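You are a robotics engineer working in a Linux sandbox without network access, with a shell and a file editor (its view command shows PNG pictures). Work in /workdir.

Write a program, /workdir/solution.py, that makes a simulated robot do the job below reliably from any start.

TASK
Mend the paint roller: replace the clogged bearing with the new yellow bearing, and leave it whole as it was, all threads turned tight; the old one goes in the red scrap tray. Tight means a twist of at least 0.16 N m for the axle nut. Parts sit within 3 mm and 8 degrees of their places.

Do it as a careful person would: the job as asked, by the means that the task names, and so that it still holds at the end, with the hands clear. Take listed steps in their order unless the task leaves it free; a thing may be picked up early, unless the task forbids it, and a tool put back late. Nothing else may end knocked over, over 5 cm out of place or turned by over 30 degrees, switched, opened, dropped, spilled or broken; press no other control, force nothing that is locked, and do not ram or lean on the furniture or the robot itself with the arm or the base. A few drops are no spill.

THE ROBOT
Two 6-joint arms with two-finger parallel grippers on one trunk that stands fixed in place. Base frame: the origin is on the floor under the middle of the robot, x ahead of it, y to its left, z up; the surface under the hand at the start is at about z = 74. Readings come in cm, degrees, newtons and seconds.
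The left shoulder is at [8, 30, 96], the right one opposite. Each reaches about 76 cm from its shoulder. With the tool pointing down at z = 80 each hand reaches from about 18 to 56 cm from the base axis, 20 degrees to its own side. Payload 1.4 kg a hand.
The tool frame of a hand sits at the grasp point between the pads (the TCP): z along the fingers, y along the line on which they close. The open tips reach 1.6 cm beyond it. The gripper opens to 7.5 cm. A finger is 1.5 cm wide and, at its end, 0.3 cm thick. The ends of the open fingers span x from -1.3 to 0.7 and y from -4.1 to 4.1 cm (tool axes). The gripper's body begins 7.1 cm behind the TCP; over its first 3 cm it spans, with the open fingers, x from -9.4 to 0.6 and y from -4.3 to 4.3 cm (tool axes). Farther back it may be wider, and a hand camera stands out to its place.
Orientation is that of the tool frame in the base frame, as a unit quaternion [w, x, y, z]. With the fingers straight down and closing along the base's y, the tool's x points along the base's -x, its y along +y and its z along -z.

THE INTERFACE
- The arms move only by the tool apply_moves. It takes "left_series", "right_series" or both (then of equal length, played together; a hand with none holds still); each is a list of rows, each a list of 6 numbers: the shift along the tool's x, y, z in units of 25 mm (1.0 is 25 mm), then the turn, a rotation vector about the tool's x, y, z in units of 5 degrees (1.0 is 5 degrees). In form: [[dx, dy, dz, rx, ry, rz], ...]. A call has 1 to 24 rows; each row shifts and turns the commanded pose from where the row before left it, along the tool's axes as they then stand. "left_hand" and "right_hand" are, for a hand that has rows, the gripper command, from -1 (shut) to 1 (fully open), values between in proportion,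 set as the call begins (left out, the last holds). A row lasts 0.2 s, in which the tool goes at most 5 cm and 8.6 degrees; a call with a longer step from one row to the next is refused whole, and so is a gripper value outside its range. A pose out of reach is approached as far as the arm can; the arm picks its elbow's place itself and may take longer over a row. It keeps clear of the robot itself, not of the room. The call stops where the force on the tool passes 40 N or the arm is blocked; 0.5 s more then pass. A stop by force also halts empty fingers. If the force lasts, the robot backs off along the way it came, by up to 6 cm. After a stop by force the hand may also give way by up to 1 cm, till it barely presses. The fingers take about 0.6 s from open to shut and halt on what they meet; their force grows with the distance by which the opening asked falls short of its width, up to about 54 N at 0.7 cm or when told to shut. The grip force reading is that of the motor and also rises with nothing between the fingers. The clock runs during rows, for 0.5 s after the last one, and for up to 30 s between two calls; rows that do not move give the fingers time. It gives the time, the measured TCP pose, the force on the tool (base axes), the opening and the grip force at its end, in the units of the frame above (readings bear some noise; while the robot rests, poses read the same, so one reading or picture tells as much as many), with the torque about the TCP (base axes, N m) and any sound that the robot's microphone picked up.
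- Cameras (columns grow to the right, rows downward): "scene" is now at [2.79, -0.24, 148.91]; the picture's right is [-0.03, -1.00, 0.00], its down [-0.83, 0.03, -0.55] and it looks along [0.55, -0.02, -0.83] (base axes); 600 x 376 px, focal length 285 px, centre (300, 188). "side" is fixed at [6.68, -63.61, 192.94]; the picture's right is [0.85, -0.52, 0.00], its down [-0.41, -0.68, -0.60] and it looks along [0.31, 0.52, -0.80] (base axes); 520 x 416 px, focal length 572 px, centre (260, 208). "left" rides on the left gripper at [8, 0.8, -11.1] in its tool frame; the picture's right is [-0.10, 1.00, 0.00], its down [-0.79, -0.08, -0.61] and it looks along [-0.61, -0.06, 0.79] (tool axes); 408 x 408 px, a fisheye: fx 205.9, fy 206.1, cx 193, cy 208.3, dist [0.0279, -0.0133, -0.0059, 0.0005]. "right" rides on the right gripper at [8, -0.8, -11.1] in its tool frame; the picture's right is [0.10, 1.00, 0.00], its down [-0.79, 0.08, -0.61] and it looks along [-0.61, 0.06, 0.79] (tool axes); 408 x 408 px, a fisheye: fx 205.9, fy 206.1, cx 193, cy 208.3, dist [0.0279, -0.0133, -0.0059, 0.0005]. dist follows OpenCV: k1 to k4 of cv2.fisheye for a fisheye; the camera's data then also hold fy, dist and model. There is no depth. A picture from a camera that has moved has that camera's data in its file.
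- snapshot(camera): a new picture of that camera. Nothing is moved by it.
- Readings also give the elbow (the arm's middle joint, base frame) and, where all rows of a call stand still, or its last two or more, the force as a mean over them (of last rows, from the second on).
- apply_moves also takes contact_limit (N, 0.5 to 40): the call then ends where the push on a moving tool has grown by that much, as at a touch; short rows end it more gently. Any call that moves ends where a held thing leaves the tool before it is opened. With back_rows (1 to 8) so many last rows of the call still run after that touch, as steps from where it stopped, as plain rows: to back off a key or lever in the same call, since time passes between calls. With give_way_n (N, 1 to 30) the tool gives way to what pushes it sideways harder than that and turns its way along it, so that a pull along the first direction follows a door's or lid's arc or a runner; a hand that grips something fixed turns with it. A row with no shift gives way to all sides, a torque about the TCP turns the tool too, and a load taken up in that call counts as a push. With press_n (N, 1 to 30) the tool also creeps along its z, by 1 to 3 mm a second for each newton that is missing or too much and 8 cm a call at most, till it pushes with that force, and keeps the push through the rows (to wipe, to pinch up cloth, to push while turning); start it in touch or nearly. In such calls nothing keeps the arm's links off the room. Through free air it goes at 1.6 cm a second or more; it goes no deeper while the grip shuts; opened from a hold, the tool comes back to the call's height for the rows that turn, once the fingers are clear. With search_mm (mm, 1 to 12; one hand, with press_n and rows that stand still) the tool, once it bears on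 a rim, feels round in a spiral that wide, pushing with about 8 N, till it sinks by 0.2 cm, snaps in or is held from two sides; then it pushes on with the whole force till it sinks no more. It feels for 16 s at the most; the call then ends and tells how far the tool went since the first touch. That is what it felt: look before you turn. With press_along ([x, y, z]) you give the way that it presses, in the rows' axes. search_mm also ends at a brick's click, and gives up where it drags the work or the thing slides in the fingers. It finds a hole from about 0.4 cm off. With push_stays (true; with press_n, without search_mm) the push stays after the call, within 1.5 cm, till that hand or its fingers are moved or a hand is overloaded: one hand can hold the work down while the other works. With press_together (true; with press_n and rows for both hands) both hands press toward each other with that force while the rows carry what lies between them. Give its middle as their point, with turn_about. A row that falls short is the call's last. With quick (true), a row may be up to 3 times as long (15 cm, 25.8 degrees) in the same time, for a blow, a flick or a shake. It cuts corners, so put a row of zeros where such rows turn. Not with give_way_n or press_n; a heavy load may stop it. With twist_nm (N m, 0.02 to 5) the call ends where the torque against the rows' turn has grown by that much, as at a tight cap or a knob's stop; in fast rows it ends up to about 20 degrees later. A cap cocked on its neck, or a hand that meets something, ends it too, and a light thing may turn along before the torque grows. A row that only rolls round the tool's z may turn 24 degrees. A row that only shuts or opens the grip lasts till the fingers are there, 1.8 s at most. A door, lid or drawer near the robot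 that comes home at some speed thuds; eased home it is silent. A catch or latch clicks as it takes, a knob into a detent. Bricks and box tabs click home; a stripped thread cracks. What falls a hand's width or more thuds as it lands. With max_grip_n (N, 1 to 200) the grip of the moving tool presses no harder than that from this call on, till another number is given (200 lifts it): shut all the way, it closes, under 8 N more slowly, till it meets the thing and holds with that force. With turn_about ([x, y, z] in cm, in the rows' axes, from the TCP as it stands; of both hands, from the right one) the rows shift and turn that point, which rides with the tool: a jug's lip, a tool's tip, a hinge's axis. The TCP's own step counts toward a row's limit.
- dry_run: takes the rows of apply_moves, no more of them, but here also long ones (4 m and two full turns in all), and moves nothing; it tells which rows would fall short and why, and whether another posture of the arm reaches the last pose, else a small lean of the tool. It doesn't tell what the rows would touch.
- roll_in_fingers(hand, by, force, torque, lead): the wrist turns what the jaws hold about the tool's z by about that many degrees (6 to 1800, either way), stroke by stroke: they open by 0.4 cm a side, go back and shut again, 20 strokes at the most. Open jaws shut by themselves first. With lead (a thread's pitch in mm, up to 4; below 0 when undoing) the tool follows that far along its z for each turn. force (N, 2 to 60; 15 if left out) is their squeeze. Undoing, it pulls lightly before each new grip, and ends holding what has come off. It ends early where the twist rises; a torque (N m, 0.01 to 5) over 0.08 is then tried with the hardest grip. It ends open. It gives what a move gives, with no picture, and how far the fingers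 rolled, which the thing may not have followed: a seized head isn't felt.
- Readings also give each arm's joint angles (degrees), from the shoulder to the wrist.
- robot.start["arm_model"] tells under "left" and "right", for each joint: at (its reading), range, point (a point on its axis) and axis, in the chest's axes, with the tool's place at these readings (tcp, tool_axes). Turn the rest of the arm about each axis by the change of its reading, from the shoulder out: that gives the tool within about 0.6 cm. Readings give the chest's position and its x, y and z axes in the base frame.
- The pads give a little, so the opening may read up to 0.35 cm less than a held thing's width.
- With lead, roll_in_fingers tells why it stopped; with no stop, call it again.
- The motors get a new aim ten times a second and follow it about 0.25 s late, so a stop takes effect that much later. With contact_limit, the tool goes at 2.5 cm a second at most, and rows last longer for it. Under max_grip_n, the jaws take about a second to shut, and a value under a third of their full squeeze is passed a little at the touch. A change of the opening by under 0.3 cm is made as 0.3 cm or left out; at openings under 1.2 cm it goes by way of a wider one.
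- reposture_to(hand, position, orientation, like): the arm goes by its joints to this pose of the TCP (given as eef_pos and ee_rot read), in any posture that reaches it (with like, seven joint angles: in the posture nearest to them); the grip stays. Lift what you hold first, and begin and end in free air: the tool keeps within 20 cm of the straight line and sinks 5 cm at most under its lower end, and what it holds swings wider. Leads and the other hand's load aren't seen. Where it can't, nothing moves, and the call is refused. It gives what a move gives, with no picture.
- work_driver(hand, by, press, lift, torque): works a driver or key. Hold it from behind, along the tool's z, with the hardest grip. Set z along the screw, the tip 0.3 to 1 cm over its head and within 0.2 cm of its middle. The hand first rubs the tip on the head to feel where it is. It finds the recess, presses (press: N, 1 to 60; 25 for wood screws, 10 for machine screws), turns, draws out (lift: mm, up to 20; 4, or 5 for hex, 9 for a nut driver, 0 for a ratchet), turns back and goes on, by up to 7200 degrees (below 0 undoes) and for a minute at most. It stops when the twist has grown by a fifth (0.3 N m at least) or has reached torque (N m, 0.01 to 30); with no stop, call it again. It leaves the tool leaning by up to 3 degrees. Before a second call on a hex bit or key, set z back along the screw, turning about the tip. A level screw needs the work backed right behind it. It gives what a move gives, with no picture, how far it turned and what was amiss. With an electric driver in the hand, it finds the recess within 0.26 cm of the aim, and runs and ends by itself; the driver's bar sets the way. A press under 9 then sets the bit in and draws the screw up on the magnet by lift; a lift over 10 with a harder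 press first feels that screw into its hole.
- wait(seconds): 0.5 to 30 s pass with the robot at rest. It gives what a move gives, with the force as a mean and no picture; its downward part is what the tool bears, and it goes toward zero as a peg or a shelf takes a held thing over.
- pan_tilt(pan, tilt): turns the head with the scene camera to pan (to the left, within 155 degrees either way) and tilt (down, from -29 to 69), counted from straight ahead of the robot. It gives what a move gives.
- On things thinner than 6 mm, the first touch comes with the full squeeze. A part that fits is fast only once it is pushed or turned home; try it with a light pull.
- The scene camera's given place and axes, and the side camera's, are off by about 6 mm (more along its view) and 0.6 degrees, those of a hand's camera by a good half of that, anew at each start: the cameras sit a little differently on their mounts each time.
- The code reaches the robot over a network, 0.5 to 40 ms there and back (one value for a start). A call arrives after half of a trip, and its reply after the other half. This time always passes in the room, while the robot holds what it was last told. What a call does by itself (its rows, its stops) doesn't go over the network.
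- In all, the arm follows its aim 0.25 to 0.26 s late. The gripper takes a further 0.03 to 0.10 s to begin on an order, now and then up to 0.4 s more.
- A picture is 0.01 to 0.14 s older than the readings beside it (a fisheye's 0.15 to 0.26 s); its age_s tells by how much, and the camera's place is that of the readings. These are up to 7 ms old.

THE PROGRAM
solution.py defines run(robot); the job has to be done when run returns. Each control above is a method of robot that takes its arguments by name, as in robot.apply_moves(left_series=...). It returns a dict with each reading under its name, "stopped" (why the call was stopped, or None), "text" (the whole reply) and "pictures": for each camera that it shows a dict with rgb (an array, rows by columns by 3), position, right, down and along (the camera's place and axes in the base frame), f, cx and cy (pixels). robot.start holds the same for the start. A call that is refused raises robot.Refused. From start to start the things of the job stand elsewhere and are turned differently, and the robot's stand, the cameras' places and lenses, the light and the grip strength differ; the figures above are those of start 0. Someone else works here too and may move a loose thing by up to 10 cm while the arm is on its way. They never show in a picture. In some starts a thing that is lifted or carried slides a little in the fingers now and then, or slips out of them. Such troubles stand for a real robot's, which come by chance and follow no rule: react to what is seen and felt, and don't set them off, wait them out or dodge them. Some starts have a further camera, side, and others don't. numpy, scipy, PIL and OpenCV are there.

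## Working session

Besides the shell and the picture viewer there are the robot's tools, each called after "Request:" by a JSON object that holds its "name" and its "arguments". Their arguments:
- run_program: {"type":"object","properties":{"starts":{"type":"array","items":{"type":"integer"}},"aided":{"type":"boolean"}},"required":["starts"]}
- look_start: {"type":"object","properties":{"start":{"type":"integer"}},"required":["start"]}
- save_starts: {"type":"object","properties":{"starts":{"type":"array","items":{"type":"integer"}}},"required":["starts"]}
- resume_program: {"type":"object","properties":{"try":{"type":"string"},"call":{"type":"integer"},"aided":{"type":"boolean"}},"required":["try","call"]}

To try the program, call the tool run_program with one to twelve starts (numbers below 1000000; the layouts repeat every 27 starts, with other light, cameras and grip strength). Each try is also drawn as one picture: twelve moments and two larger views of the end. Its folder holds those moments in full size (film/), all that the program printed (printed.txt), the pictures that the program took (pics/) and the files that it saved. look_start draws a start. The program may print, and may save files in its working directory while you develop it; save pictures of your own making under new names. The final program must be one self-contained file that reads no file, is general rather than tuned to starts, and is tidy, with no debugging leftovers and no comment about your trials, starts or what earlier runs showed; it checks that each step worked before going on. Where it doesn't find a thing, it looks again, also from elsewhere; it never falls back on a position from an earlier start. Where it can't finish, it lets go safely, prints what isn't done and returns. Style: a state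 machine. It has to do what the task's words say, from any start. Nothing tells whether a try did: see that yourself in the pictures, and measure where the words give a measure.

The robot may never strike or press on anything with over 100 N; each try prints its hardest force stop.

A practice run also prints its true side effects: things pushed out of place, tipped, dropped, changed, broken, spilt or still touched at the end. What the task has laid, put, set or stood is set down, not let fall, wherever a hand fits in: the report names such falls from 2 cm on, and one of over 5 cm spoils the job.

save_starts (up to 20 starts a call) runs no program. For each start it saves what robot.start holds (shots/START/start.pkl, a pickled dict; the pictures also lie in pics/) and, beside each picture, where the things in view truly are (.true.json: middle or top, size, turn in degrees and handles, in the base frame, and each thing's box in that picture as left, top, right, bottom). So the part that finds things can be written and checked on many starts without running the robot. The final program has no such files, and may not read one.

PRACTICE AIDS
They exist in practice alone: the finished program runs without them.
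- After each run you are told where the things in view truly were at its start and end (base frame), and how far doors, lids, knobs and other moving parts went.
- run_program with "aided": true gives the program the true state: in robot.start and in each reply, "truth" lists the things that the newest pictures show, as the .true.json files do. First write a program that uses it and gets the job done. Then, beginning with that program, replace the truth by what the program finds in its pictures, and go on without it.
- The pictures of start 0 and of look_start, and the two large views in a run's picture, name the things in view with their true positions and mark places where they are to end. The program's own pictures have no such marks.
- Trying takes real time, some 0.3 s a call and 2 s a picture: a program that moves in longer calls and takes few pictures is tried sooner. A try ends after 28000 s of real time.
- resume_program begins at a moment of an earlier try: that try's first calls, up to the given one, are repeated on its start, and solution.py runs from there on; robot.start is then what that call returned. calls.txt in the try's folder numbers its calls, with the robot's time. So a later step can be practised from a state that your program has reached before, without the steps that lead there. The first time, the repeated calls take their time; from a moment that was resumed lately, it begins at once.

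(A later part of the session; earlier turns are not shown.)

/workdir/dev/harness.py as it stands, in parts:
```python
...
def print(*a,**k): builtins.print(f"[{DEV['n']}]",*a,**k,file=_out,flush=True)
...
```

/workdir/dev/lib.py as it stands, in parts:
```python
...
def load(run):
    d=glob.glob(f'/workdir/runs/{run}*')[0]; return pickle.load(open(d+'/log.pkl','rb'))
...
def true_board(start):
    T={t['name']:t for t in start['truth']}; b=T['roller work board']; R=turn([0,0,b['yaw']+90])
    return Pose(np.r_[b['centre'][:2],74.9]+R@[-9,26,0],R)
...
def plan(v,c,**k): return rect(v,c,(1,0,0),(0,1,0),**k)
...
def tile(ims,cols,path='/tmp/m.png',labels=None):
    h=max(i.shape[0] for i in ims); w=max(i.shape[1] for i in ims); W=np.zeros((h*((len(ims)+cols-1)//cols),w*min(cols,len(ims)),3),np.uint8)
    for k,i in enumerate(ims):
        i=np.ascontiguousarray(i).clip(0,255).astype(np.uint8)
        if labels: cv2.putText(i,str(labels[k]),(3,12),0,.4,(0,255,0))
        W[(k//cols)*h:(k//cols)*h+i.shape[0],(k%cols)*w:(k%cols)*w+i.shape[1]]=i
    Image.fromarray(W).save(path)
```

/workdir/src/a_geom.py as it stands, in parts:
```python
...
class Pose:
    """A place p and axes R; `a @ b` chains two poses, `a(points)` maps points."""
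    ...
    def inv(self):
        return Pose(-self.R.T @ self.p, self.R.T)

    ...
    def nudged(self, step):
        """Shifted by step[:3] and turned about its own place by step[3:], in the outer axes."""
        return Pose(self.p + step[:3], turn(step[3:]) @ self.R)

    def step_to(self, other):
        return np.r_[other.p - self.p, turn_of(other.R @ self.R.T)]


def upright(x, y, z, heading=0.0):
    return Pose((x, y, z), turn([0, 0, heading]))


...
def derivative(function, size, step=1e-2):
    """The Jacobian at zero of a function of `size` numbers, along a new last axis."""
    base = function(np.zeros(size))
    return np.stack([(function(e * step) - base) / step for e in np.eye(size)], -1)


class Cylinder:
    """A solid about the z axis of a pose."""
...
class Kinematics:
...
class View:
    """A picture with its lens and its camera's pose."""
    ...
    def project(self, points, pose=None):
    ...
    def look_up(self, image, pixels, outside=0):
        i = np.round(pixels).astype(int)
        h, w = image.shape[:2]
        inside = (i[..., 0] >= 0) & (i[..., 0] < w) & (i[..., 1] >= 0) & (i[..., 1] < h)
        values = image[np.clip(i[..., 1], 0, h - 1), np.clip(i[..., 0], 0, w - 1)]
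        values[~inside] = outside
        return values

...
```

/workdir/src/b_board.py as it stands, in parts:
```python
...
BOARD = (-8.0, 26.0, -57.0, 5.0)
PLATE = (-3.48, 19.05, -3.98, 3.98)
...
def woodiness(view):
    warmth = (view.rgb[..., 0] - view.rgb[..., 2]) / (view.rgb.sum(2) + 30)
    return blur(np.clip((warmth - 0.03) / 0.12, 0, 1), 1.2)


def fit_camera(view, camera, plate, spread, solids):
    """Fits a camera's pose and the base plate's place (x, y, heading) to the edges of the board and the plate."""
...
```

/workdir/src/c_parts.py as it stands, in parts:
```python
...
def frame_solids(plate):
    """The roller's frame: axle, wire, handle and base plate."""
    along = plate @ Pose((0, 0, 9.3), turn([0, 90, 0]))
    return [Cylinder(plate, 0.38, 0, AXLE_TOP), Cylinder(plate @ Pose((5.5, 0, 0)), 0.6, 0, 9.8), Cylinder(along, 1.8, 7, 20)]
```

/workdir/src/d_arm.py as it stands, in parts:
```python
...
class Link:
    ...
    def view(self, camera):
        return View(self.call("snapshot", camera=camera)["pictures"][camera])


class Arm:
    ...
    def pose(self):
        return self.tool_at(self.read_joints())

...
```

```bash
cd /workdir && cp solution.py old/aided_021.py; grep -n "put_on\|screw_on\|take_off\|lift_off\|unscrew\|STOP\|SOUND" runs/021_start10/out.txt | head -40; awk '/slip_over/{c=14} c&&c--' runs/021_start10/out.txt | grep -v "settle\|align" | cut -c1-210 | head -90
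```

```text
7:[15] unscrew
80:[152] lift_off
96:[172] take_off
106:[192] lift_off
124:[211] take_off
134:[226] lift_off
188:[318] take_off
198:[337] lift_off
228:[378] take_off
238:[397] lift_off
268:[427] put_on
318:[554] put_on
363:[674] put_on
423:[757] put_on
473:[843] put_on
497:[876] screw_on
573:[1022] STOPPED stopped in row 5 (left hand): the held thing left the tool; the commanded pose is now the measured one
[465]  slip_over [-0.03 -0.09] 15.25 -120.86250201234388
[466]     after carry part [-0.07 -0.17 15.48] lag [ 0.1 -1.1  0.6 -0.7  0.4 -0.3] F [3.0, -2.0, 1.9] T [0.0, 0.13, 0.05] w 2.56 17.2
[471]      fit new bearing [ 0.01 -0.21 15.66] tilt 0.4 moved [-0.   -0.    0.01] agree 0.97 col 0.99 | err [-0.19 -0.11 -0.29] tilt 2 foot 15.9
[484]      fit new bearing [ 0.01 -0.09 15.51] tilt 0.7 moved [0.   0.01 0.01] agree 1.00 col 1.00 | err [-0.2  -0.1  -0.24] tilt 1 foot 15.7
[485]     after tap part [-0.11  0.02 14.85] lag [ 0.1  1.2 -0.3  0.1  0.1 -0.2] F [-0.6, -0.7, 2.0] T [-0.01, -0.03, 0.03] w 2.56 16.5
[487]      fit new bearing [-0.06 -0.07 14.88] tilt 0.7 moved [-0.01 -0.01 -0.01] agree 0.97 col 1.00 | err [-0.16 -0.08 -0.27] tilt 2 foot 15.1
[488]     after carry part [-0.22 -0.09 11.63] lag [-0.3  0.5  0.3 -0.5 -0.4 -0.8] F [2.1, -1.6, 2.0] T [0.04, 0.05, 0.04] w 2.56 16.9
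[502]      fit new bearing [-0.1  -0.11 11.82] tilt 1.0 moved [ 0.01 -0.    0.01] agree 0.80 col 1.00 | err [-0.21 -0.02 -0.33] tilt 1 foot 12.1
[503]     after carry part [-0.18 -0.14  8.86] lag [-0.2  0.7  0.2 -0.4 -0.2  0.3] F [-0.7, -0.1, 1.9] T [0.06, 0.05, 0.01] w 2.56 16.0
[601]  slip_over [-0.07 -0.06] 4.7 -10.828929487315053
[603]     after carry part [-0.23  0.06  4.83] lag [-0.1  0.7  0.3 -0.8  0.3  0.4] F [0.2, 0.0, 1.2] T [0.03, 0.09, -0.08] w 3.42 16.0
[615]      fit core [ 0.14 -0.14  4.87] tilt 1.5 moved [0.04 0.01 0.01] agree 0.81 col 0.82 | err [-0.06  0.04 -0.13] tilt 1 foot 5.0
[629]      fit core [ 0.07 -0.15  4.83] tilt 1.6 moved [-0. -0.  0.] agree 0.83 col 0.82 | err [-0.13  0.06 -0.17] tilt 1 foot 4.9
[643]      fit core [-0.04 -0.11  4.96] tilt 1.9 moved [-0.   -0.    0.02] agree 0.81 col 0.77 | err [-0.05  0.11 -0.14] tilt 1 foot 5.0
[644]     after tap part [-0.13 -0.02  4.54] lag [0.  1.5 0.  0.1 0.1 0.1] F [-3.7, 0.7, 3.1] T [-0.01, 0.0, 0.03] w 3.42 16.5
[646]      fit core [-0.13  0.02  4.57] tilt 1.5 moved [-0.03  0.01  0.  ] agree 0.73 col 0.84 | err [-0.1   0.13 -0.14] tilt 2 foot 4.7
[646]      fit core [-0.41  0.09  4.57] tilt 1.0 moved [-0.31  0.08  0.01] agree 0.73 col 0.85 | err [-0.27  0.17 -0.13] tilt 2 foot 4.7
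[647]     after carry part [-0.23 -0.06  5.1 ] lag [ 0.2  0.4 -0.9  0.1  0.4 -0.5] F [-2.7, 1.9, -1.3] T [-0.11, -0.06, -0.01] w 3.42 15.7
[713]  slip_over [-0.06 -0.02] 13.5 -10.770378777037209
[714]     after carry part [-0.14  0.13 13.75] lag [-0.2  0.5  0.6 -1.2 -0.8 -0.2] F [0.5, -1.2, 1.1] T [0.06, 0.05, 0.04] w 5.42 16.3
[718]      fit sleeve [-0.02 -0.11 13.76] tilt 0.5 moved [ 0.04  0.   -0.01] agree 0.75 col 0.66 | err [-0.37  0.09  0.01] tilt 1 foot 13.6
[718]      fit sleeve [-0.02 -0.12 13.74] tilt 0.4 moved [ 0.04 -0.   -0.03] agree 0.76 col 0.65 | err [-0.35  0.09 -0.01] tilt 1 foot 13.6
[722]      fit sleeve [ 0.01 -0.02 13.76] tilt 0.7 moved [0. 0. 0.] agree 0.73 col 0.67 | err [-0.35  0.05  0.01] tilt 1 foot 13.6
[722]      fit sleeve [ 0.01 -0.02 13.76] tilt 0.8 moved [0.   0.   0.01] agree 0.74 col 0.67 | err [-0.35  0.05  0.01] tilt 1 foot 13.6
[723]     after tap part [-0.18  0.09 12.93] lag [ 0.1  0.9 -0.1 -0.1 -0.1 -0.1] F [0.5, 0.7, 0.6] T [0.0, 0.03, 0.02] w 5.42 16.7
[725]      fit sleeve [-0.17  0.06 12.9 ] tilt 1.2 moved [-0.01  0.   -0.02] agree 0.81 col 0.69 | err [-0.3   0.1   0.05] tilt 3 foot 12.7
[726]     after carry part [-0.05 -0.05 10.51] lag [-0.3  0.2  1.  -1.1 -0.6  0.1] F [-0.3, -0.1, 2.2] T [0.07, 0.02, -0.02] w 5.42 16.5
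[813]  slip_over [-0.04 -0.06] 15.25 -10.817604114337646
[814]     after carry part [ 0.06 -0.04 15.37] lag [ 0.2 -1.   0.1 -0.1  0.3  0.3] F [4.5, -0.7, 0.9] T [-0.02, 0.07, -0.05] w 4.48 17.2
[821]      fit end bearing [ 0.04 -0.1  15.48] tilt 0.9 moved [ 0.01 -0.01 -0.02] agree 0.88 col 0.99 | err [ 0.03  0.01 -0.17] tilt 3 foot 15.5
[822]     after tap part [-0.07 -0.06 14.5 ] lag [-0.   0.6 -0.1 -0.  -0.2 -0. ] F [-3.4, -0.4, -0.1] T [0.03, 0.01, 0.04] w 4.48 16.2
[824]      fit end bearing [-0.05 -0.06 14.48] tilt 0.6 moved [ 0.    0.01 -0.01] agree 0.91 col 0.93 | err [ 0.05  0.04 -0.17] tilt 2 foot 14.6
[825]     after carry part [ 0.02 -0.17 13.1 ] lag [ 0.2  0.6  0.7 -0.7  0.7  0.5] F [0.1, -0.2, 1.4] T [-0.02, 0.05, -0.02] w 4.48 16.9
[836]      fit end bearing [ 0.05 -0.06 13.08] tilt 0.5 moved [ 0.02 -0.   -0.01] agree 0.73 col 1.00 | err [ 0.06  0.04 -0.17] tilt 2 foot 13.2
[836]      fit end bearing [ 0.06 -0.06 13.06] tilt 0.9 moved [ 0.02 -0.01 -0.02] agree 0.67 col 1.00 | err [ 0.07  0.04 -0.19] tilt 2 foot 13.2
[837]     after carry part [ 0.08 -0.04 12.79] lag [-0.1 -0.3  0.3 -0.4 -0.1  0.5] F [4.8, -1.8, 2.4] T [0.07, 0.09, -0.05] w 4.48 16.3
[839]      fit end bearing [ 0.07 -0.03 12.74] tilt 0.1 moved [ 0.03  0.01 -0.01] agree 0.70 col 0.93 | err [ 0.07 -0.03 -0.21] tilt 2 foot 12.8
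[869]  slip_over [-0.   -0.06] 15.25 -10.809936183431557
[870]     after carry part [ 0.07 -0.03 15.61] lag [-0.2 -1.3  0.9 -1.1 -0.5 -0.4] F [4.4, -1.9, -0.1] T [0.04, 0.01, 0.03] w 2.45 16.9
[873]      fit nut [ 0.05 -0.1  15.51] tilt 0.1 moved [ 0.02 -0.01 -0.02] agree 1.00 col 0.86 | err [-0.05  0.1  -0.04] tilt 1 foot 15.6
[874]     after tap part [-0.1  -0.05 14.7 ] lag [-0.1  0.8 -0.1 -0.1 -0.2 -0.3] F [-2.5, 1.6, 0.9] T [0.02, -0.05, -0.01] w 2.45 16.6
[876]      fit nut [-0.09 -0.03 14.73] tilt 1.2 moved [-0.01  0.   -0.  ] agree 1.00 col 0.93 | err [-0.08  0.06 -0.02] tilt 0 foot 14.8
[876] screw_on
[877]     after turn_wrist tcp [-0.17  0.11 16.86] lag [ 0.3 -0.5  0.3  0.1 -0.3 -0.6] F [-4.0, 0.3, -0.6] T [0.06, -0.12, 0.13] w 2.45 17.2
[879]      fit nut [-0.08 -0.07 14.69] tilt 0.1 moved [-0.07 -0.   -0.02] agree 0.84 col 1.00 | err [-0.08  0.03 -0.06] tilt 0 foot 14.8
[881]     after turn_wrist tcp [ 0.12 -0.23 17.43] lag [-0.2 -0.7 -0.3  0.7  0.3  0.4] F [2.7, 0.1, 0.1] T [-0.05, -0.05, -0.06] w 3.86 0.2
[886]     after shut_on tcp [-0.21 -0.25 16.75] lag [-0.1  0.3 -0.2 -0.1 -0.3  0. ] F [0.3, 1.2, -0.1] T [-0.01, -0.01, -0.02] w 2.6 13.5
[888]     after turn_wrist tcp [-0.17  0.08 16.66] lag [ 0.2  0.4  0.   0.  -0.5 -0.8] F [-1.1, -0.5, 1.2] T [0.06, -0.13, 0.06] w 2.58 12.6
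```

View /workdir/runs/021_start10/film.png

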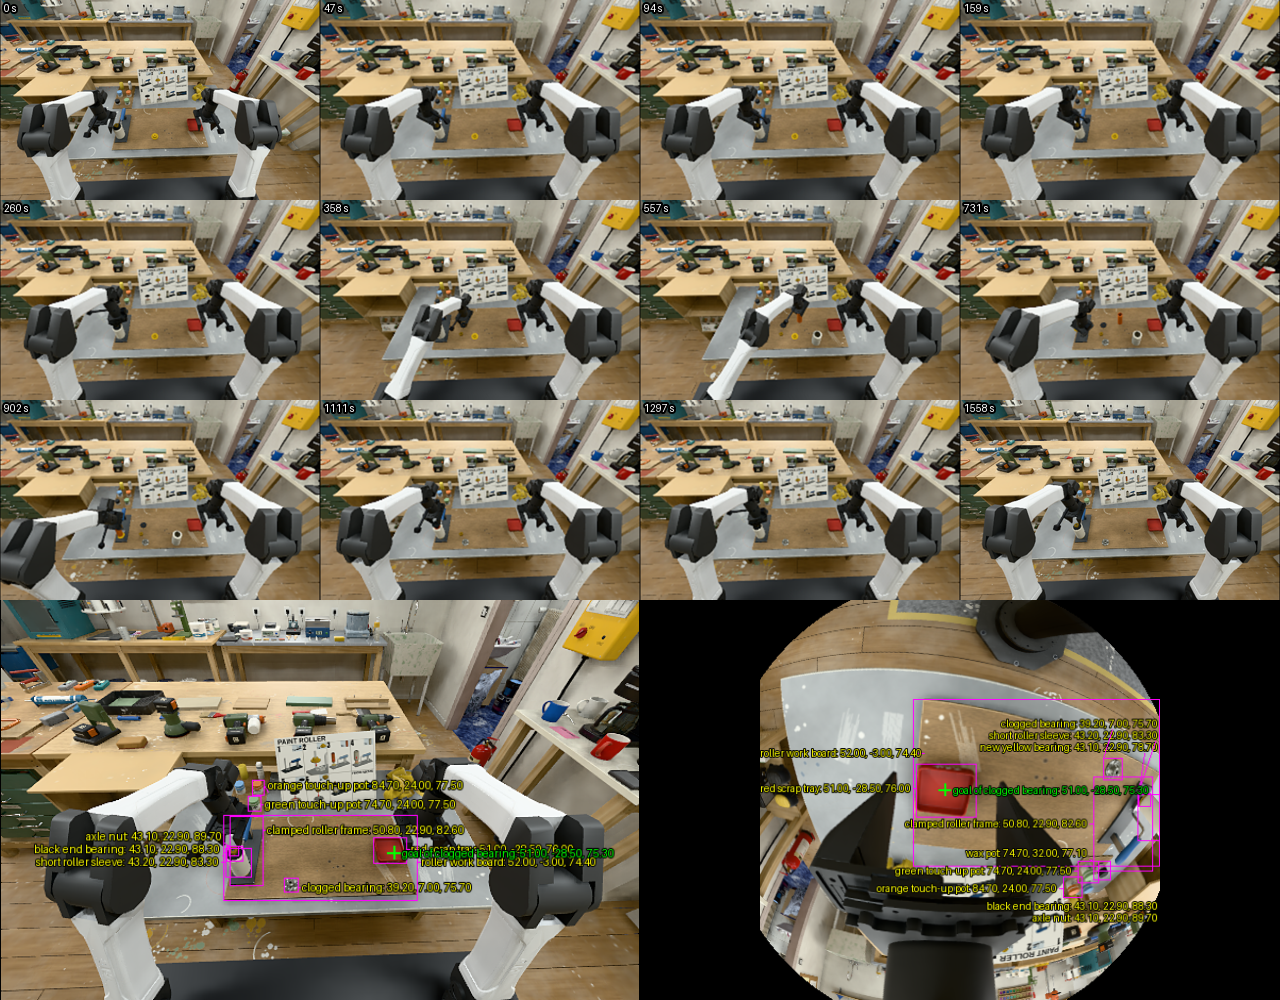

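```bash
cd /workdir && sed -n '497,$p' runs/021_start10/out.txt | grep -v "settle" | cut -c1-200 | awk 'NR>36'; cat runs/021_start10/printed.txt | head
```

```text
[963]     after shut_on tcp [-0.26 -0.26 16.21] lag [-0.2  0.5 -0.1 -0.4  0.2  0.1] F [-3.2, 1.0, -0.4] T [-0.06, -0.05, -0.03] w 2.64 14.0
[965]     after turn_wrist tcp [-0.2   0.38 16.15] lag [ 0.3  0.6  0.2  0.2 -1.4 -0.8] F [-3.1, 2.2, 0.5] T [0.04, -0.2, 0.11] w 2.64 14.1
[967]      fit nut [-0.12 -0.18 14.15] tilt 0.0 moved [-0.04 -0.01  0.  ] agree 0.87 col 1.00 | err [-0.23 -0.08 -0.2 ] tilt 0 foot 14.3
[969]     after turn_wrist tcp [-0.07 -0.37 16.68] lag [-0.3 -0.5 -0.4  0.6  0.3  0.5] F [-1.3, 0.8, -1.8] T [-0.07, -0.04, -0.09] w 3.84 0.0
[972]     after shut_on tcp [-0.25 -0.28 16.23] lag [-0.2  0.1  0.2 -0.6  0.2  0. ] F [4.3, -1.3, 2.2] T [0.03, 0.12, -0.03] w 2.53 8.7
[974]     after turn_wrist tcp [-0.16  0.43 16.17] lag [ 0.5  0.1  0.3  0.2 -1.5 -1. ] F [1.5, 0.8, 2.2] T [0.06, -0.18, 0.08] w 2.47 14.4
[976]      fit nut [-0.09 -0.2  14.07] tilt 0.0 moved [ 0.04 -0.02 -0.01] agree 0.92 col 1.00 | err [-0.19 -0.1  -0.18] tilt 0 foot 14.3
[978]     after turn_wrist tcp [-0.12 -0.28 16.75] lag [-0.2 -0.3 -0.4  0.3  0.3  0.4] F [3.4, -0.6, -0.3] T [0.0, 0.02, -0.06] w 3.88 0.0
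[983]     after shut_on tcp [-0.24 -0.31 16.13] lag [-0.  -0.  -0.1 -0.5  0.   0.2] F [-1.4, 0.3, -0.1] T [0.01, -0.02, -0.05] w 2.6 11.0
[985]     after turn_wrist tcp [-0.18  0.19 16.12] lag [ 0.3 -0.5  0.1  0.4 -0.9 -0.7] F [0.8, 0.5, -0.7] T [-0.02, -0.11, 0.04] w 2.47 12.2
[987]      fit nut [-0.1  -0.21 14.02] tilt 0.1 moved [-0.02 -0.01 -0.  ] agree 0.86 col 1.00 | err [-0.2  -0.11 -0.23] tilt 0 foot 14.2
[989]     after turn_wrist tcp [-0.05 -0.31 16.72] lag [-0.2 -0.6 -0.5  0.6  0.2  0.5] F [1.4, 0.3, -1.5] T [-0.07, -0.09, -0.07] w 3.88 0.2
[992]     after shut_on tcp [-0.2  -0.19 16.  ] lag [-0.1  0.  -0.4  0.1  0.   0.3] F [2.5, -1.0, 1.1] T [0.05, 0.07, -0.06] w 2.6 16.0
[994]     after turn_wrist tcp [-0.18  0.26 15.9 ] lag [ 0.3  0.2  0.  -0.  -1.4 -1. ] F [-0.1, 0.0, 1.2] T [0.09, -0.2, 0.06] w 2.58 14.5
[996]      fit nut [-0.1  -0.17 13.98] tilt 0.1 moved [ 0.01  0.04 -0.02] agree 0.89 col 1.00 | err [-0.2  -0.07 -0.17] tilt 0 foot 14.2
[998]     after turn_wrist tcp [-0.04 -0.34 16.34] lag [-0.3 -0.4 -0.5  0.7  0.2  0.3] F [0.3, -0.2, -1.0] T [-0.08, -0.04, -0.09] w 3.9 0.1
[1002]     after shut_on tcp [-0.23 -0.19 16.01] lag [ 0.1  0.4 -0.2 -0.3 -0.   0.3] F [-2.8, 1.3, 0.3] T [-0.06, -0.11, -0.07] w 2.62 15.4
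[1004]     after turn_wrist tcp [-0.19  0.24 15.94] lag [ 0.4  0.5  0.2  0.3 -0.9 -0.6] F [1.9, 0.6, 1.4] T [-0.02, -0.03, 0.09] w 2.62 15.5
[1006]      fit nut [-0.1  -0.14 13.97] tilt 0.1 moved [-0.01  0.03 -0.03] agree 0.93 col 1.00 | err [-0.2  -0.04 -0.18] tilt 0 foot 14.1
[1008]     after turn_wrist tcp [-0.02 -0.31 16.53] lag [-0.3 -0.4 -0.5  0.7  0.3  0.3] F [0.6, -0.9, -1.0] T [-0.06, -0.07, -0.03] w 3.82 0.0
[1011]     after shut_on tcp [-0.22 -0.21 16.08] lag [-0.2  0.1  0.3 -0.6  0.2  0.3] F [-1.3, -0.2, 0.7] T [-0.03, -0.04, 0.02] w 2.53 10.8
[1013]     after turn_wrist tcp [-0.2   0.38 15.97] lag [ 0.5  0.3  0.3  0.3 -1.2 -1.2] F [-2.0, 2.5, 0.4] T [-0.02, -0.17, 0.19] w 2.47 16.0
[1015]      fit nut [-0.09 -0.09 13.97] tilt 0.1 moved [ 0.02  0.05 -0.03] agree 0.86 col 1.00 | err [-0.19  0.01 -0.08] tilt 0 foot 14.1
[1017]     after turn_wrist tcp [-0.02 -0.23 16.79] lag [-0.2 -0.4  0.   0.1  0.3  0.5] F [-2.8, 0.4, -1.9] T [-0.08, -0.03, -0.03] w 3.88 0.1
[1020]     after shut_on tcp [-0.17 -0.1  15.99] lag [-0.1  0.1 -0.  -0.2  0.2  0.4] F [-0.9, -0.3, 0.1] T [0.05, 0.03, -0.02] w 2.58 12.9
[1022] STOPPED stopped in row 5 (left hand): the held thing left the tool; the commanded pose is now the measured one
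[1024]      fit nut [-0.1  -0.07 13.97] tilt 0.0 moved [-0.01  0.01 -0.03] agree 0.79 col 0.98 | err [-0.2   0.03 -0.08] tilt 0 foot 14.0
[1026]     after turn_wrist tcp [ 0.04 -0.2  16.61] lag [-0.3 -0.7 -0.   0.8  0.5  0.6] F [0.1, -1.0, -2.1] T [-0.05, -0.08, -0.04] w 3.8 0.0
[1029]     after shut_on tcp [-0.19 -0.08 16.05] lag [-0.2 -0.1  0.2 -0.2  0.3  0.3] F [-1.1, -1.5, 0.2] T [0.0, -0.07, -0.05] w 2.58 46.2
[1030]     after turn_wrist tcp [-0.2  -0.15 16.04] lag [-0.1 -0.1  0.1  0.2 -0.5 -1.3] F [1.3, -1.1, 0.3] T [0.01, 0.03, 0.17] w 2.58 46.1
[1031]     after turn_wrist tcp [-0.21 -0.16 16.03] lag [ 0.  -0.1  0.1 -0.  -0.6 -2. ] F [0.5, -1.3, -0.6] T [0.08, 0.0, 0.28] w 2.58 46.2
[1032]     after turn_wrist tcp [-0.24 -0.28 16.07] lag [-0.1 -0.1  0.1 -0.3 -0.7 -2.6] F [-0.7, -0.5, -0.3] T [0.01, -0.04, 0.34] w 2.58 46.4
[1033]     after turn_wrist tcp [-0.22 -0.28 16.06] lag [ 0.  -0.1  0.1 -0.3 -0.7 -2.6] F [1.3, -1.0, 0.8] T [0.02, 0.06, 0.3] w 2.58 46.0
[1034]     after turn_wrist tcp [-0.2  -0.28 16.06] lag [ 0.1 -0.   0.  -0.4 -0.5 -2.3] F [2.3, -0.7, 0.9] T [0.04, 0.12, 0.34] w 2.56 45.8
[1035]     after turn_wrist tcp [-0.19 -0.27 16.06] lag [ 0.2 -0.   0.  -0.4 -0.4 -2. ] F [1.8, -0.4, 0.5] T [0.01, 0.11, 0.24] w 2.56 45.6
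[1036]     after turn_wrist tcp [-0.17 -0.27 16.05] lag [ 0.2 -0.1  0.1 -0.3 -0.4 -2.3] F [1.8, 0.1, 0.9] T [0.1, 0.14, 0.26] w 2.56 45.7
[1037]     after turn_wrist tcp [-0.14 -0.28 16.05] lag [ 0.2 -0.1  0.1 -0.2 -0.3 -1.9] F [4.1, -0.9, 1.6] T [0.12, 0.17, 0.24] w 2.55 45.0
[1038]     after turn_wrist tcp [-0.14 -0.27 16.05] lag [ 0.2 -0.   0.  -0.2 -0.2 -1.7] F [2.0, 0.1, 0.9] T [0.02, 0.12, 0.18] w 2.55 44.1
[1039]     after turn_wrist tcp [-0.12 -0.28 16.04] lag [ 0.2 -0.   0.  -0.1 -0.1 -1.4] F [-0.5, 0.1, 0.6] T [0.07, 0.07, 0.17] w 2.53 43.5
[1040]     after turn_wrist tcp [-0.12 -0.27 16.04] lag [ 0.3 -0.   0.  -0.1  0.1 -1.4] F [-1.2, -0.4, 0.1] T [0.1, 0.08, 0.14] w 2.53 42.6
[1041]     after turn_wrist tcp [-0.12 -0.27 16.05] lag [ 0.3 -0.   0.  -0.1  0.1 -1.1] F [2.1, -0.6, 1.2] T [0.1, 0.14, 0.14] w 2.51 42.3
[1042]     after turn_wrist tcp [-0.13 -0.26 16.03] lag [ 0.2 -0.   0.  -0.1 -0.  -0.6] F [-1.5, 0.4, -0.4] T [0.09, 0.05, 0.08] w 2.51 40.8
[1043]     after turn_wrist tcp [-0.14 -0.26 16.04] lag [ 0.2 -0.   0.  -0.1  0.1 -0.6] F [-2.4, -0.7, 0.5] T [0.07, 0.02, 0.07] w 2.49 41.0
[1044]     after turn_wrist tcp [-0.13 -0.27 16.04] lag [ 0.2 -0.1  0.  -0.1  0.1 -0.3] F [-2.3, 1.4, -0.5] T [0.01, -0.05, 0.04] w 2.47 39.9
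[1045]     after turn_wrist tcp [-0.12 -0.27 16.04] lag [ 0.2 -0.  -0.  -0.1  0.1 -0.3] F [-2.6, 1.0, -0.7] T [0.08, 0.05, 0.01] w 2.45 38.4
[1046]     after turn_wrist tcp [-0.11 -0.28 16.05] lag [ 0.1 -0.   0.  -0.1  0.1 -0.4] F [-0.8, 0.5, 0.1] T [-0.08, 0.01, 0.01] w 2.43 45.6
[1047]     after turn_wrist tcp [-0.1  -0.29 16.05] lag [ 0.1 -0.   0.  -0.1 -0.  -0.8] F [-0.8, 1.1, 0.3] T [0.07, 0.05, 0.06] w 2.41 44.8
[1048]     after turn_wrist tcp [-0.09 -0.29 16.04] lag [ 0.2 -0.1  0.1 -0.  -0.1 -1.1] F [-0.4, 0.0, 0.1] T [0.1, 0.11, 0.16] w 2.41 44.9
[1049]     after turn_wrist tcp [-0.07 -0.29 16.05] lag [ 0.2 -0.   0.   0.  -0.1 -1.7] F [1.5, -0.6, -0.3] T [0.1, 0.13, 0.24] w 2.41 44.1
[1050]     after turn_wrist tcp [-0.06 -0.28 16.04] lag [ 0.3 -0.   0.   0.1 -0.  -1.7] F [0.3, -0.4, 0.1] T [0.13, 0.11, 0.31] w 2.39 43.5
[1051]     after turn_wrist tcp [-0.06 -0.28 16.04] lag [ 0.2 -0.1  0.   0.1 -0.2 -2.2] F [0.7, -1.0, -0.2] T [0.1, 0.13, 0.33] w 2.39 43.9
[1052]     after turn_wrist tcp [-0.02 -0.27 16.06] lag [ 0.3 -0.1  0.1  0.1 -0.3 -2.8] F [1.4, -1.0, 0.4] T [0.09, 0.09, 0.42] w 2.39 43.5
[1053]     after turn_wrist tcp [-0.01 -0.27 16.06] lag [ 0.3 -0.1  0.1  0.2 -0.3 -3.2] F [0.7, -1.8, 0.0] T [0.14, 0.13, 0.51] w 2.39 43.6
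[1053]  let_go [-0.1  -0.07 14.  ]
[1055] scrap
[1055] finish
```

```bash
cd /workdir
python3 - <<'EOF'
exec(open('dev/lib.py').read())
ims=[];lab=[]
for s in [0,1,3,6,8,12,13,17,20,27,33,39]:
    S=pickle.load(open(f'shots/{s}/start.pkl','rb')); ims.append(cv2.resize(S['pictures']['scene']['rgb'],None,fx=.75,fy=.75,interpolation=cv2.INTER_AREA)); lab.append(f"{s} {S['head pan, tilt']}")
tile(ims,3,labels=lab)
for s in range(27):
    S=pickle.load(open(f'shots/{s}/start.pkl','rb')); T={t['name']:t for t in json.load(open(glob.glob(f'shots/{s}/pics/*scene*.true.json')[0]))['things']}
    b=T['roller work board']; print(s,b['centre'],b['yaw'],S['left_eef_pos'],S['right_eef_pos'],S['head pan, tilt'],np.round(S['pictures']['scene']['position']),round(S['pictures']['scene']['f']))
EOF
```

```text
0 [52.0, -3.0, 74.4] -90.0 [39.96, 29.66, 88.55] [39.9, -30.43, 88.46] [-1.8, 56.3] [  3.  -0. 149.] 285
1 [57.0, -3.0, 74.4] -90.0 [39.99, 29.84, 88.56] [39.86, -30.06, 88.48] [16.3, 51.3] [  3.   2. 150.] 240
2 [57.0, -8.0, 74.4] -90.0 [39.97, 30.42, 88.52] [39.78, -30.03, 88.47] [9.1, 49.3] [  3.   1. 150.] 226
3 [57.0, -8.0, 74.4] -90.0 [39.89, 30.07, 88.6] [40.01, -30.0, 88.45] [-2.8, 54.4] [  3.  -0. 149.] 226
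4 [57.0, -3.0, 74.4] -90.0 [40.2, 30.15, 88.57] [39.9, -30.05, 88.49] [-2.7, 48.3] [  4.  -0. 150.] 224
5 [52.0, -3.0, 74.4] -90.0 [39.92, 30.03, 88.65] [39.89, -30.04, 88.5] [-0.9, 59.3] [  2.  -0. 149.] 276
6 [47.0, 2.0, 74.4] -90.0 [21.11, 61.65, 88.68] [39.86, -30.38, 88.5] [-3.1, 60.7] [  2.  -0. 148.] 240
7 [57.0, -3.0, 74.4] -90.0 [39.94, 30.41, 88.52] [40.06, -29.93, 88.36] [6.2, 46.8] [  4.   1. 150.] 277
8 [52.0, 2.0, 74.4] -90.0 [22.22, 61.22, 88.76] [39.95, -29.71, 88.48] [6.6, 55.2] [  3.   1. 149.] 270
9 [52.0, 2.0, 74.4] -90.0 [22.23, 61.23, 88.69] [39.86, -30.36, 88.46] [21.2, 64.8] [  1.   2. 148.] 265
10 [52.0, -3.0, 74.4] -90.0 [39.86, 29.82, 88.62] [39.94, -29.65, 88.49] [-1.8, 45.0] [  4.  -0. 150.] 225
11 [57.0, 7.0, 74.4] -90.0 [20.62, 61.85, 88.21] [39.85, -29.99, 88.5] [5.2, 52.0] [  3.   1. 150.] 264
12 [31.1, -35.4, 74.4] -135.0 [39.93, 29.66, 88.62] [40.07, -29.73, 88.52] [-23.5, 61.4] [  2.  -3. 148.] 256
13 [34.6, -31.8, 74.4] -135.0 [39.93, 29.66, 88.65] [39.85, -30.32, 88.46] [-40.6, 67.0] [  0.  -4. 148.] 249
14 [57.0, -3.0, 74.4] -90.0 [39.85, 30.37, 88.59] [39.94, -30.43, 88.43] [-16.5, 42.9] [  4.  -2. 151.] 228
15 [52.0, -3.0, 74.4] -90.0 [39.8, 30.46, 88.52] [39.94, -30.34, 88.46] [-3.7, 68.8] [  1.  -0. 147.] 242
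16 [57.0, -8.0, 74.4] -90.0 [39.97, 30.05, 88.44] [39.68, -29.88, 88.42] [-10.1, 47.1] [  4.  -1. 150.] 226
17 [47.0, -3.0, 74.4] -90.0 [39.89, 30.45, 88.5] [39.87, -30.37, 88.42] [-21.6, 63.4] [  1.  -2. 148.] 236
18 [57.0, 2.0, 74.4] -90.0 [23.7, 60.8, 88.52] [39.95, -30.33, 88.48] [4.5, 51.4] [  3.   1. 149.] 288
19 [57.0, 2.0, 74.4] -90.0 [23.67, 60.83, 88.88] [39.87, -30.45, 88.52] [0.1, 57.5] [  3.   0. 149.] 243
20 [57.0, -3.0, 74.4] -90.0 [39.14, 30.07, 89.25] [39.9, -30.0, 88.45] [12.7, 62.7] [  2.   1. 148.] 247
21 [57.0, -8.0, 74.4] -90.0 [39.94, 30.25, 88.6] [39.91, -30.32, 88.51] [10.9, 63.2] [  2.   1. 148.] 250
22 [52.0, 7.0, 74.4] -90.0 [20.07, 62.06, 88.75] [39.93, -30.41, 88.5] [11.8, 53.0] [  3.   2. 149.] 272
23 [57.0, -3.0, 74.4] -90.0 [39.92, 30.34, 88.6] [39.84, -30.07, 88.49] [-8.5, 49.8] [  3.  -1. 150.] 236
24 [57.0, 2.0, 74.4] -90.0 [23.8, 60.38, 88.86] [39.92, -30.16, 88.42] [1.6, 58.8] [  2.   0. 149.] 298
25 [57.0, -8.0, 74.4] -90.0 [39.67, 30.43, 88.72] [39.78, -29.99, 88.51] [0.6, 52.2] [  3.   0. 149.] 269
26 [57.0, -3.0, 74.4] -90.0 [39.44, 30.03, 88.82] [39.93, -29.62, 88.52] [-12.5, 55.1] [  3.  -2. 149.] 274
```

View /tmp/m.png

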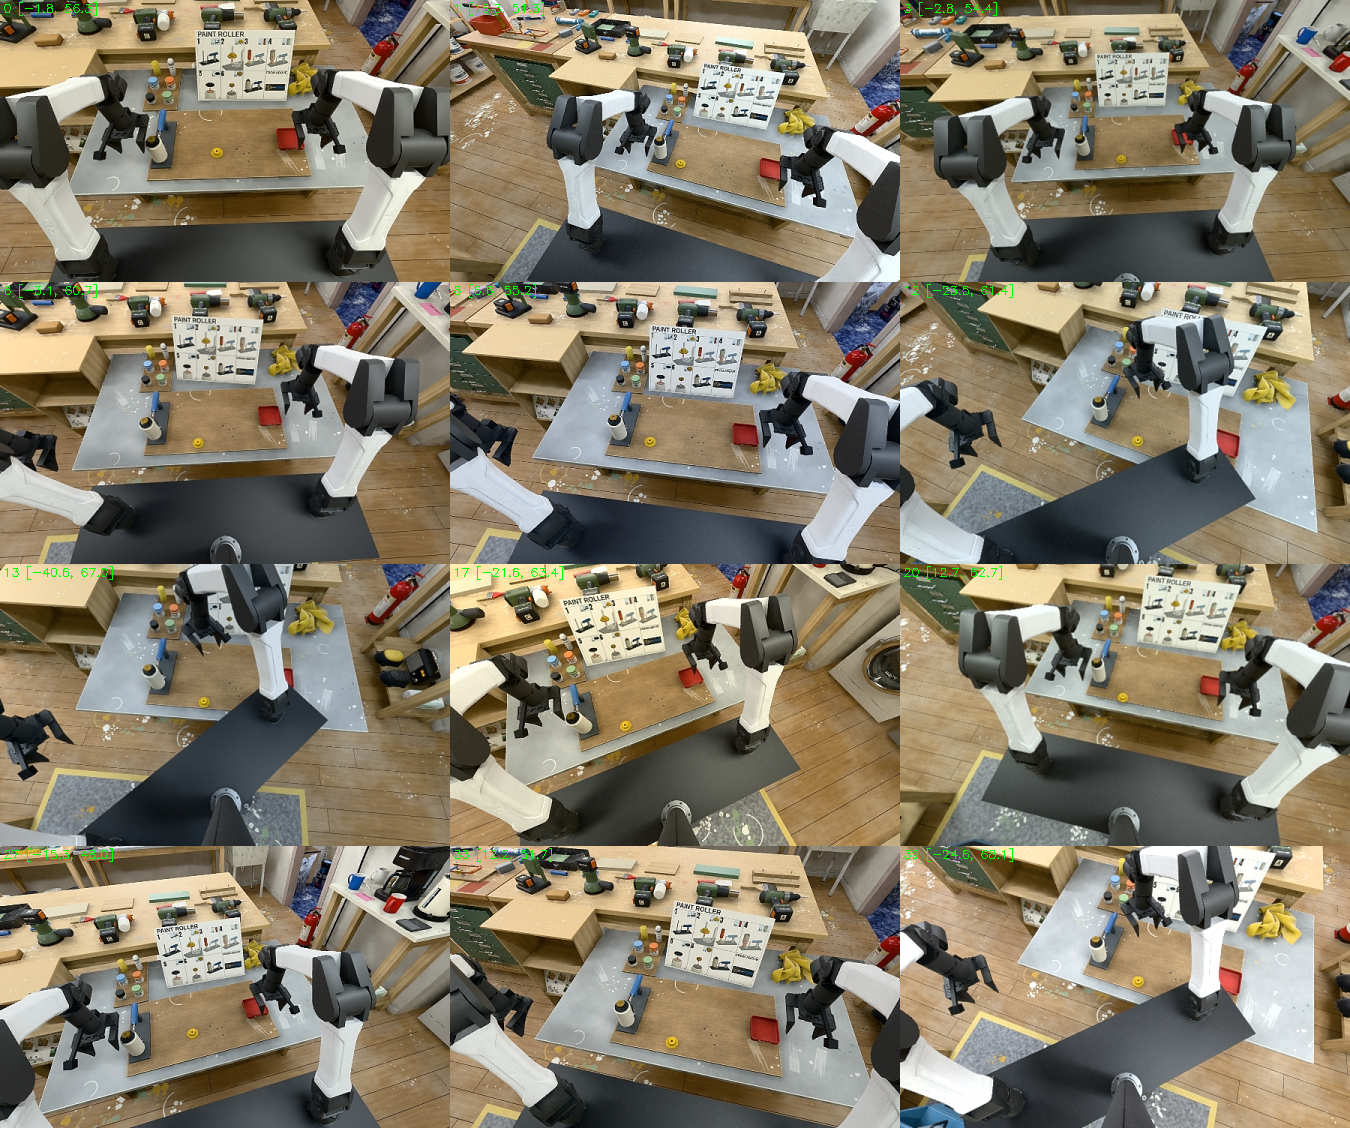

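```bash
cd /workdir && cat > /tmp/board_search.py <<'EOF'
def find_board(view):
    """The work frame in the base frame, from a picture of the head's camera, and how well the board matches."""
    x, y = np.meshgrid(np.arange(-40.0, 130), np.arange(-110.0, 110), indexing="ij")
    spots = view.project(np.stack([x, y, np.full_like(x, BENCH_HEIGHT)], -1))
    wood = view.look_up(woodiness(view), spots, 0.5).astype(np.float32)
    u, v = np.meshgrid(np.arange(-66.0, 67), np.arange(-66.0, 67), indexing="ij")
    best = (-1.0, None)
    for heading in range(0, 360, 3):
        points = upright(0, 0, 0, heading).inv(np.stack([u, v, 0 * u], -1))
        on_board, on_plate = (inset(bounds, points) for bounds in (BOARD, PLATE))
        regions = ((on_board > 0) & (on_board < 4), 1.0), ((on_board < 0) & (on_board > -4), -1.0), (on_plate > 0, -0.4), \
                  ((on_plate < 0) & (on_board > 0), 0.4)
        score = cv2.filter2D(wood, -1, sum(region * weight / region.sum() for region, weight in regions) / 1.4)
        k = score.argmax()
        if score.flat[k] > best[0]:
            best = (score.flat[k], upright(x.flat[k], y.flat[k], BENCH_HEIGHT, heading))
    return best
def inset(bounds, points):
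    x0, x1, y0, y1 = bounds
    return np.minimum(np.minimum(points[..., 0] - x0, x1 - points[..., 0]), np.minimum(points[..., 1] - y0, y1 - points[..., 1]))
BENCH_HEIGHT=74.9
EOF
python3 - <<'EOF'
exec(open('dev/lib.py').read()); exec(open('/tmp/board_search.py').read())
import time
for s in range(40):
    S=pickle.load(open(f'shots/{s}/start.pkl','rb')); S['truth']=json.load(open(glob.glob(f'shots/{s}/pics/*scene*.true.json')[0]))['things']
    B=true_board(S); v=View(S['pictures']['scene']); t=time.time(); sc,P=find_board(v); t=time.time()-t
    cam=P.inv@v.pose
    # refine: board x,y,heading free
    Hm=derivative(lambda d: cam.step_to(Pose().nudged(d).inv@cam),6); spread=np.eye(9)*1e-4; spread[:6,:6]=Hm@np.diag(np.array([1.2,1.2,.7,.5,.5,2])**2)@Hm.T
    step,info,ag=fit_camera(v,cam,np.zeros(3),spread,frame_solids(Pose())+[Cylinder(Pose(),2.8,3,15)])
    Q=v.pose@cam.nudged(step[:6]).inv
    print(s,round(sc,2),B.step_to(P)[[0,1,5]],'%.1fs'%t,round(ag,2),B.step_to(Q))
EOF
```

```text
0 0.77 [0. 0. 0.] 0.5s 0.9 [ 0.61 -0.01 -0.23 -0.15  0.1  -0.12]
1 0.7 [0. 0. 0.] 0.4s 0.9 [ 0.08 -0.62 -0.37 -0.24  0.08 -0.16]
2 0.72 [ 0. -1.  0.] 0.4s 0.87 [-0.95 -0.5   1.21 -0.05  0.19 -0.09]
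3 0.73 [0. 0. 0.] 0.4s 0.89 [ 0.56 -0.48 -0.32  0.24  0.04  0.13]
4 0.7 [1. 2. 0.] 0.5s 0.91 [ 0.22  0.62  0.63 -0.26 -0.33  0.43]
5 0.74 [-1.  1.  0.] 0.4s 0.89 [-0.65  0.44  0.18 -0.38  0.36  0.24]
6 0.78 [-1.  0.  0.] 0.5s 0.93 [-0.49 -0.15 -0.03 -0.04  0.11 -0.03]
7 0.76 [0. 1. 0.] 0.4s 0.9 [0.28 0.73 0.51 0.36 0.46 0.08]
8 0.67 [0. 0. 0.] 0.4s 0.93 [ 0.41  0.12 -0.15  0.4   0.13 -0.45]
9 0.78 [0. 0. 0.] 0.5s 0.92 [-0.08 -0.28  0.19  0.01 -0.28 -0.34]
10 0.74 [1. 2. 0.] 0.4s 0.87 [ 1.11  1.34 -0.15  0.34  0.17  0.12]
11 0.74 [ 1. -2.  0.] 0.4s 0.95 [ 0.45 -1.31  0.35 -0.59  0.15 -0.27]
12 0.4 [ 0.88  0.65 -0.  ] 0.4s 0.66 [ 0.7   0.57 -0.16  0.21 -0.09 -0.15]
13 0.47 [10.38 10.05  3.  ] 0.4s 0.31 [11.09  9.23  1.04 -0.54 -0.48 -0.23]
14 0.77 [1. 0. 0.] 0.6s 0.9 [ 0.7  -0.65  0.64 -0.01 -0.14 -0.5 ]
15 0.72 [0. 1. 0.] 0.4s 0.88 [ 0.04 -0.14 -0.27 -0.17  0.48  0.1 ]
16 0.72 [0. 1. 0.] 0.4s 0.85 [ 0.59  0.4  -0.13  0.15  0.25 -0.03]
17 0.73 [0. 0. 0.] 0.5s 0.9 [-0.05 -0.05  0.06 -0.14  0.38  0.66]
18 0.64 [0. 0. 0.] 0.4s 0.93 [ 0.74 -0.07 -1.4   0.03  0.23  0.17]
19 0.77 [ 1. -1.  0.] 0.4s 0.94 [ 0.55 -0.64  0.06 -0.56 -0.43  0.07]
20 0.77 [0. 2. 0.] 0.6s 0.88 [ 0.37  0.87 -0.22  0.48  0.08  0.37]
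21 0.66 [2. 1. 0.] 0.4s 0.9 [ 0.67  0.97  1.95  0.75 -0.71 -0.05]
22 0.69 [0. 0. 0.] 0.4s 0.96 [-0.72  0.03  1.39 -0.18  0.56 -0.36]
23 0.76 [1. 0. 0.] 0.4s 0.9 [ 0.66 -0.47  0.63  0.1  -0.27 -0.16]
24 0.78 [-1.  0.  0.] 0.5s 0.93 [-0.56 -0.24  0.54  0.35  0.26 -0.24]
25 0.74 [0. 1. 0.] 0.4s 0.91 [ 0.05  0.23  0.7   0.34  0.07 -0.05]
26 0.75 [0. 0. 0.] 0.4s 0.9 [ 0.31 -0.52  0.04 -0.11  0.13 -0.07]
27 0.72 [ 0. -1.  0.] 0.4s 0.89 [ 0.77 -1.34 -0.69 -0.65  0.04 -0.07]
28 0.72 [0. 0. 0.] 0.4s 0.87 [-0.14 -0.62  0.42  0.05  0.08 -0.06]
29 0.73 [ 1. -1.  0.] 0.4s 0.88 [ 0.63 -1.11 -0.26 -0.34 -0.23  0.23]
30 0.76 [-1.  0.  0.] 0.5s 0.93 [-1.22 -0.26  0.93  0.26  0.27  0.18]
31 0.57 [0. 2. 0.] 0.4s 0.88 [ 0.44  0.07 -0.75 -0.13  0.02  0.37]
32 0.68 [-1.  1.  0.] 0.4s 0.87 [-0.68  0.39  0.32  0.12  0.44  0.46]
33 0.78 [0. 0. 0.] 0.4s 0.94 [ 0.25 -0.18  0.03 -0.5  -0.28  0.24]
34 0.73 [0. 2. 0.] 0.5s 0.92 [ 1.06  0.83 -1.27  0.26  0.25 -0.01]
35 0.78 [-1.  0.  0.] 0.4s 0.94 [-0.68 -0.41 -0.06 -0.18  0.4  -0.34]
36 0.76 [ 1. -1.  0.] 0.7s 0.92 [ 1.23 -0.47  0.42 -0.18 -0.34 -0.08]
37 0.77 [0. 0. 0.] 0.4s 0.88 [-0.18 -0.18  0.49  0.11  0.16 -0.31]
38 0.7 [ 0. -1.  0.] 0.4s 0.9 [ 0.48 -1.06 -0.23 -0.25  0.29 -0.13]
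39 0.45 [-0.12  0.65 -0.  ] 0.5s 0.67 [-0.25  0.2  -1.06  0.22  0.26  0.81]
```

```bash
cd /workdir && python3 - <<'EOF'
exec(open('dev/lib.py').read())
ims=[]
for s in (13,20):
    S=pickle.load(open(f'shots/{s}/start.pkl','rb')); v=View(S['pictures']['scene'])
    ims.append(plan(v,(10,0,89),half=50,res=.2,grid=10))
S=pickle.load(open(f'shots/0/start.pkl','rb')); ims.append(S['pictures']['side']['rgb'])
tile(ims,3)
K=Kinematics(S,'left'); print(K.points,K.axes,K.limits)
EOF
```

```text
[[  5.99  30.02  91.92]
 [  7.99  30.01  96.01]
 [ 19.77  29.94 119.64]
 [ 44.01  29.79 112.67]
 [ 48.06  29.77 105.33]
 [ 44.16  29.76 101.74]] [[ 0.    0.   -1.  ]
 [ 0.01  1.    0.  ]
 [ 0.01  1.    0.  ]
 [ 0.01  1.    0.  ]
 [ 1.   -0.01  0.01]
 [-0.01  0.01  1.  ]] [[-148.  173.]
 [ -88.  118.]
 [   2.  175.]
 [ -88.   88.]
 [   2.  178.]
 [-118.  118.]]
```

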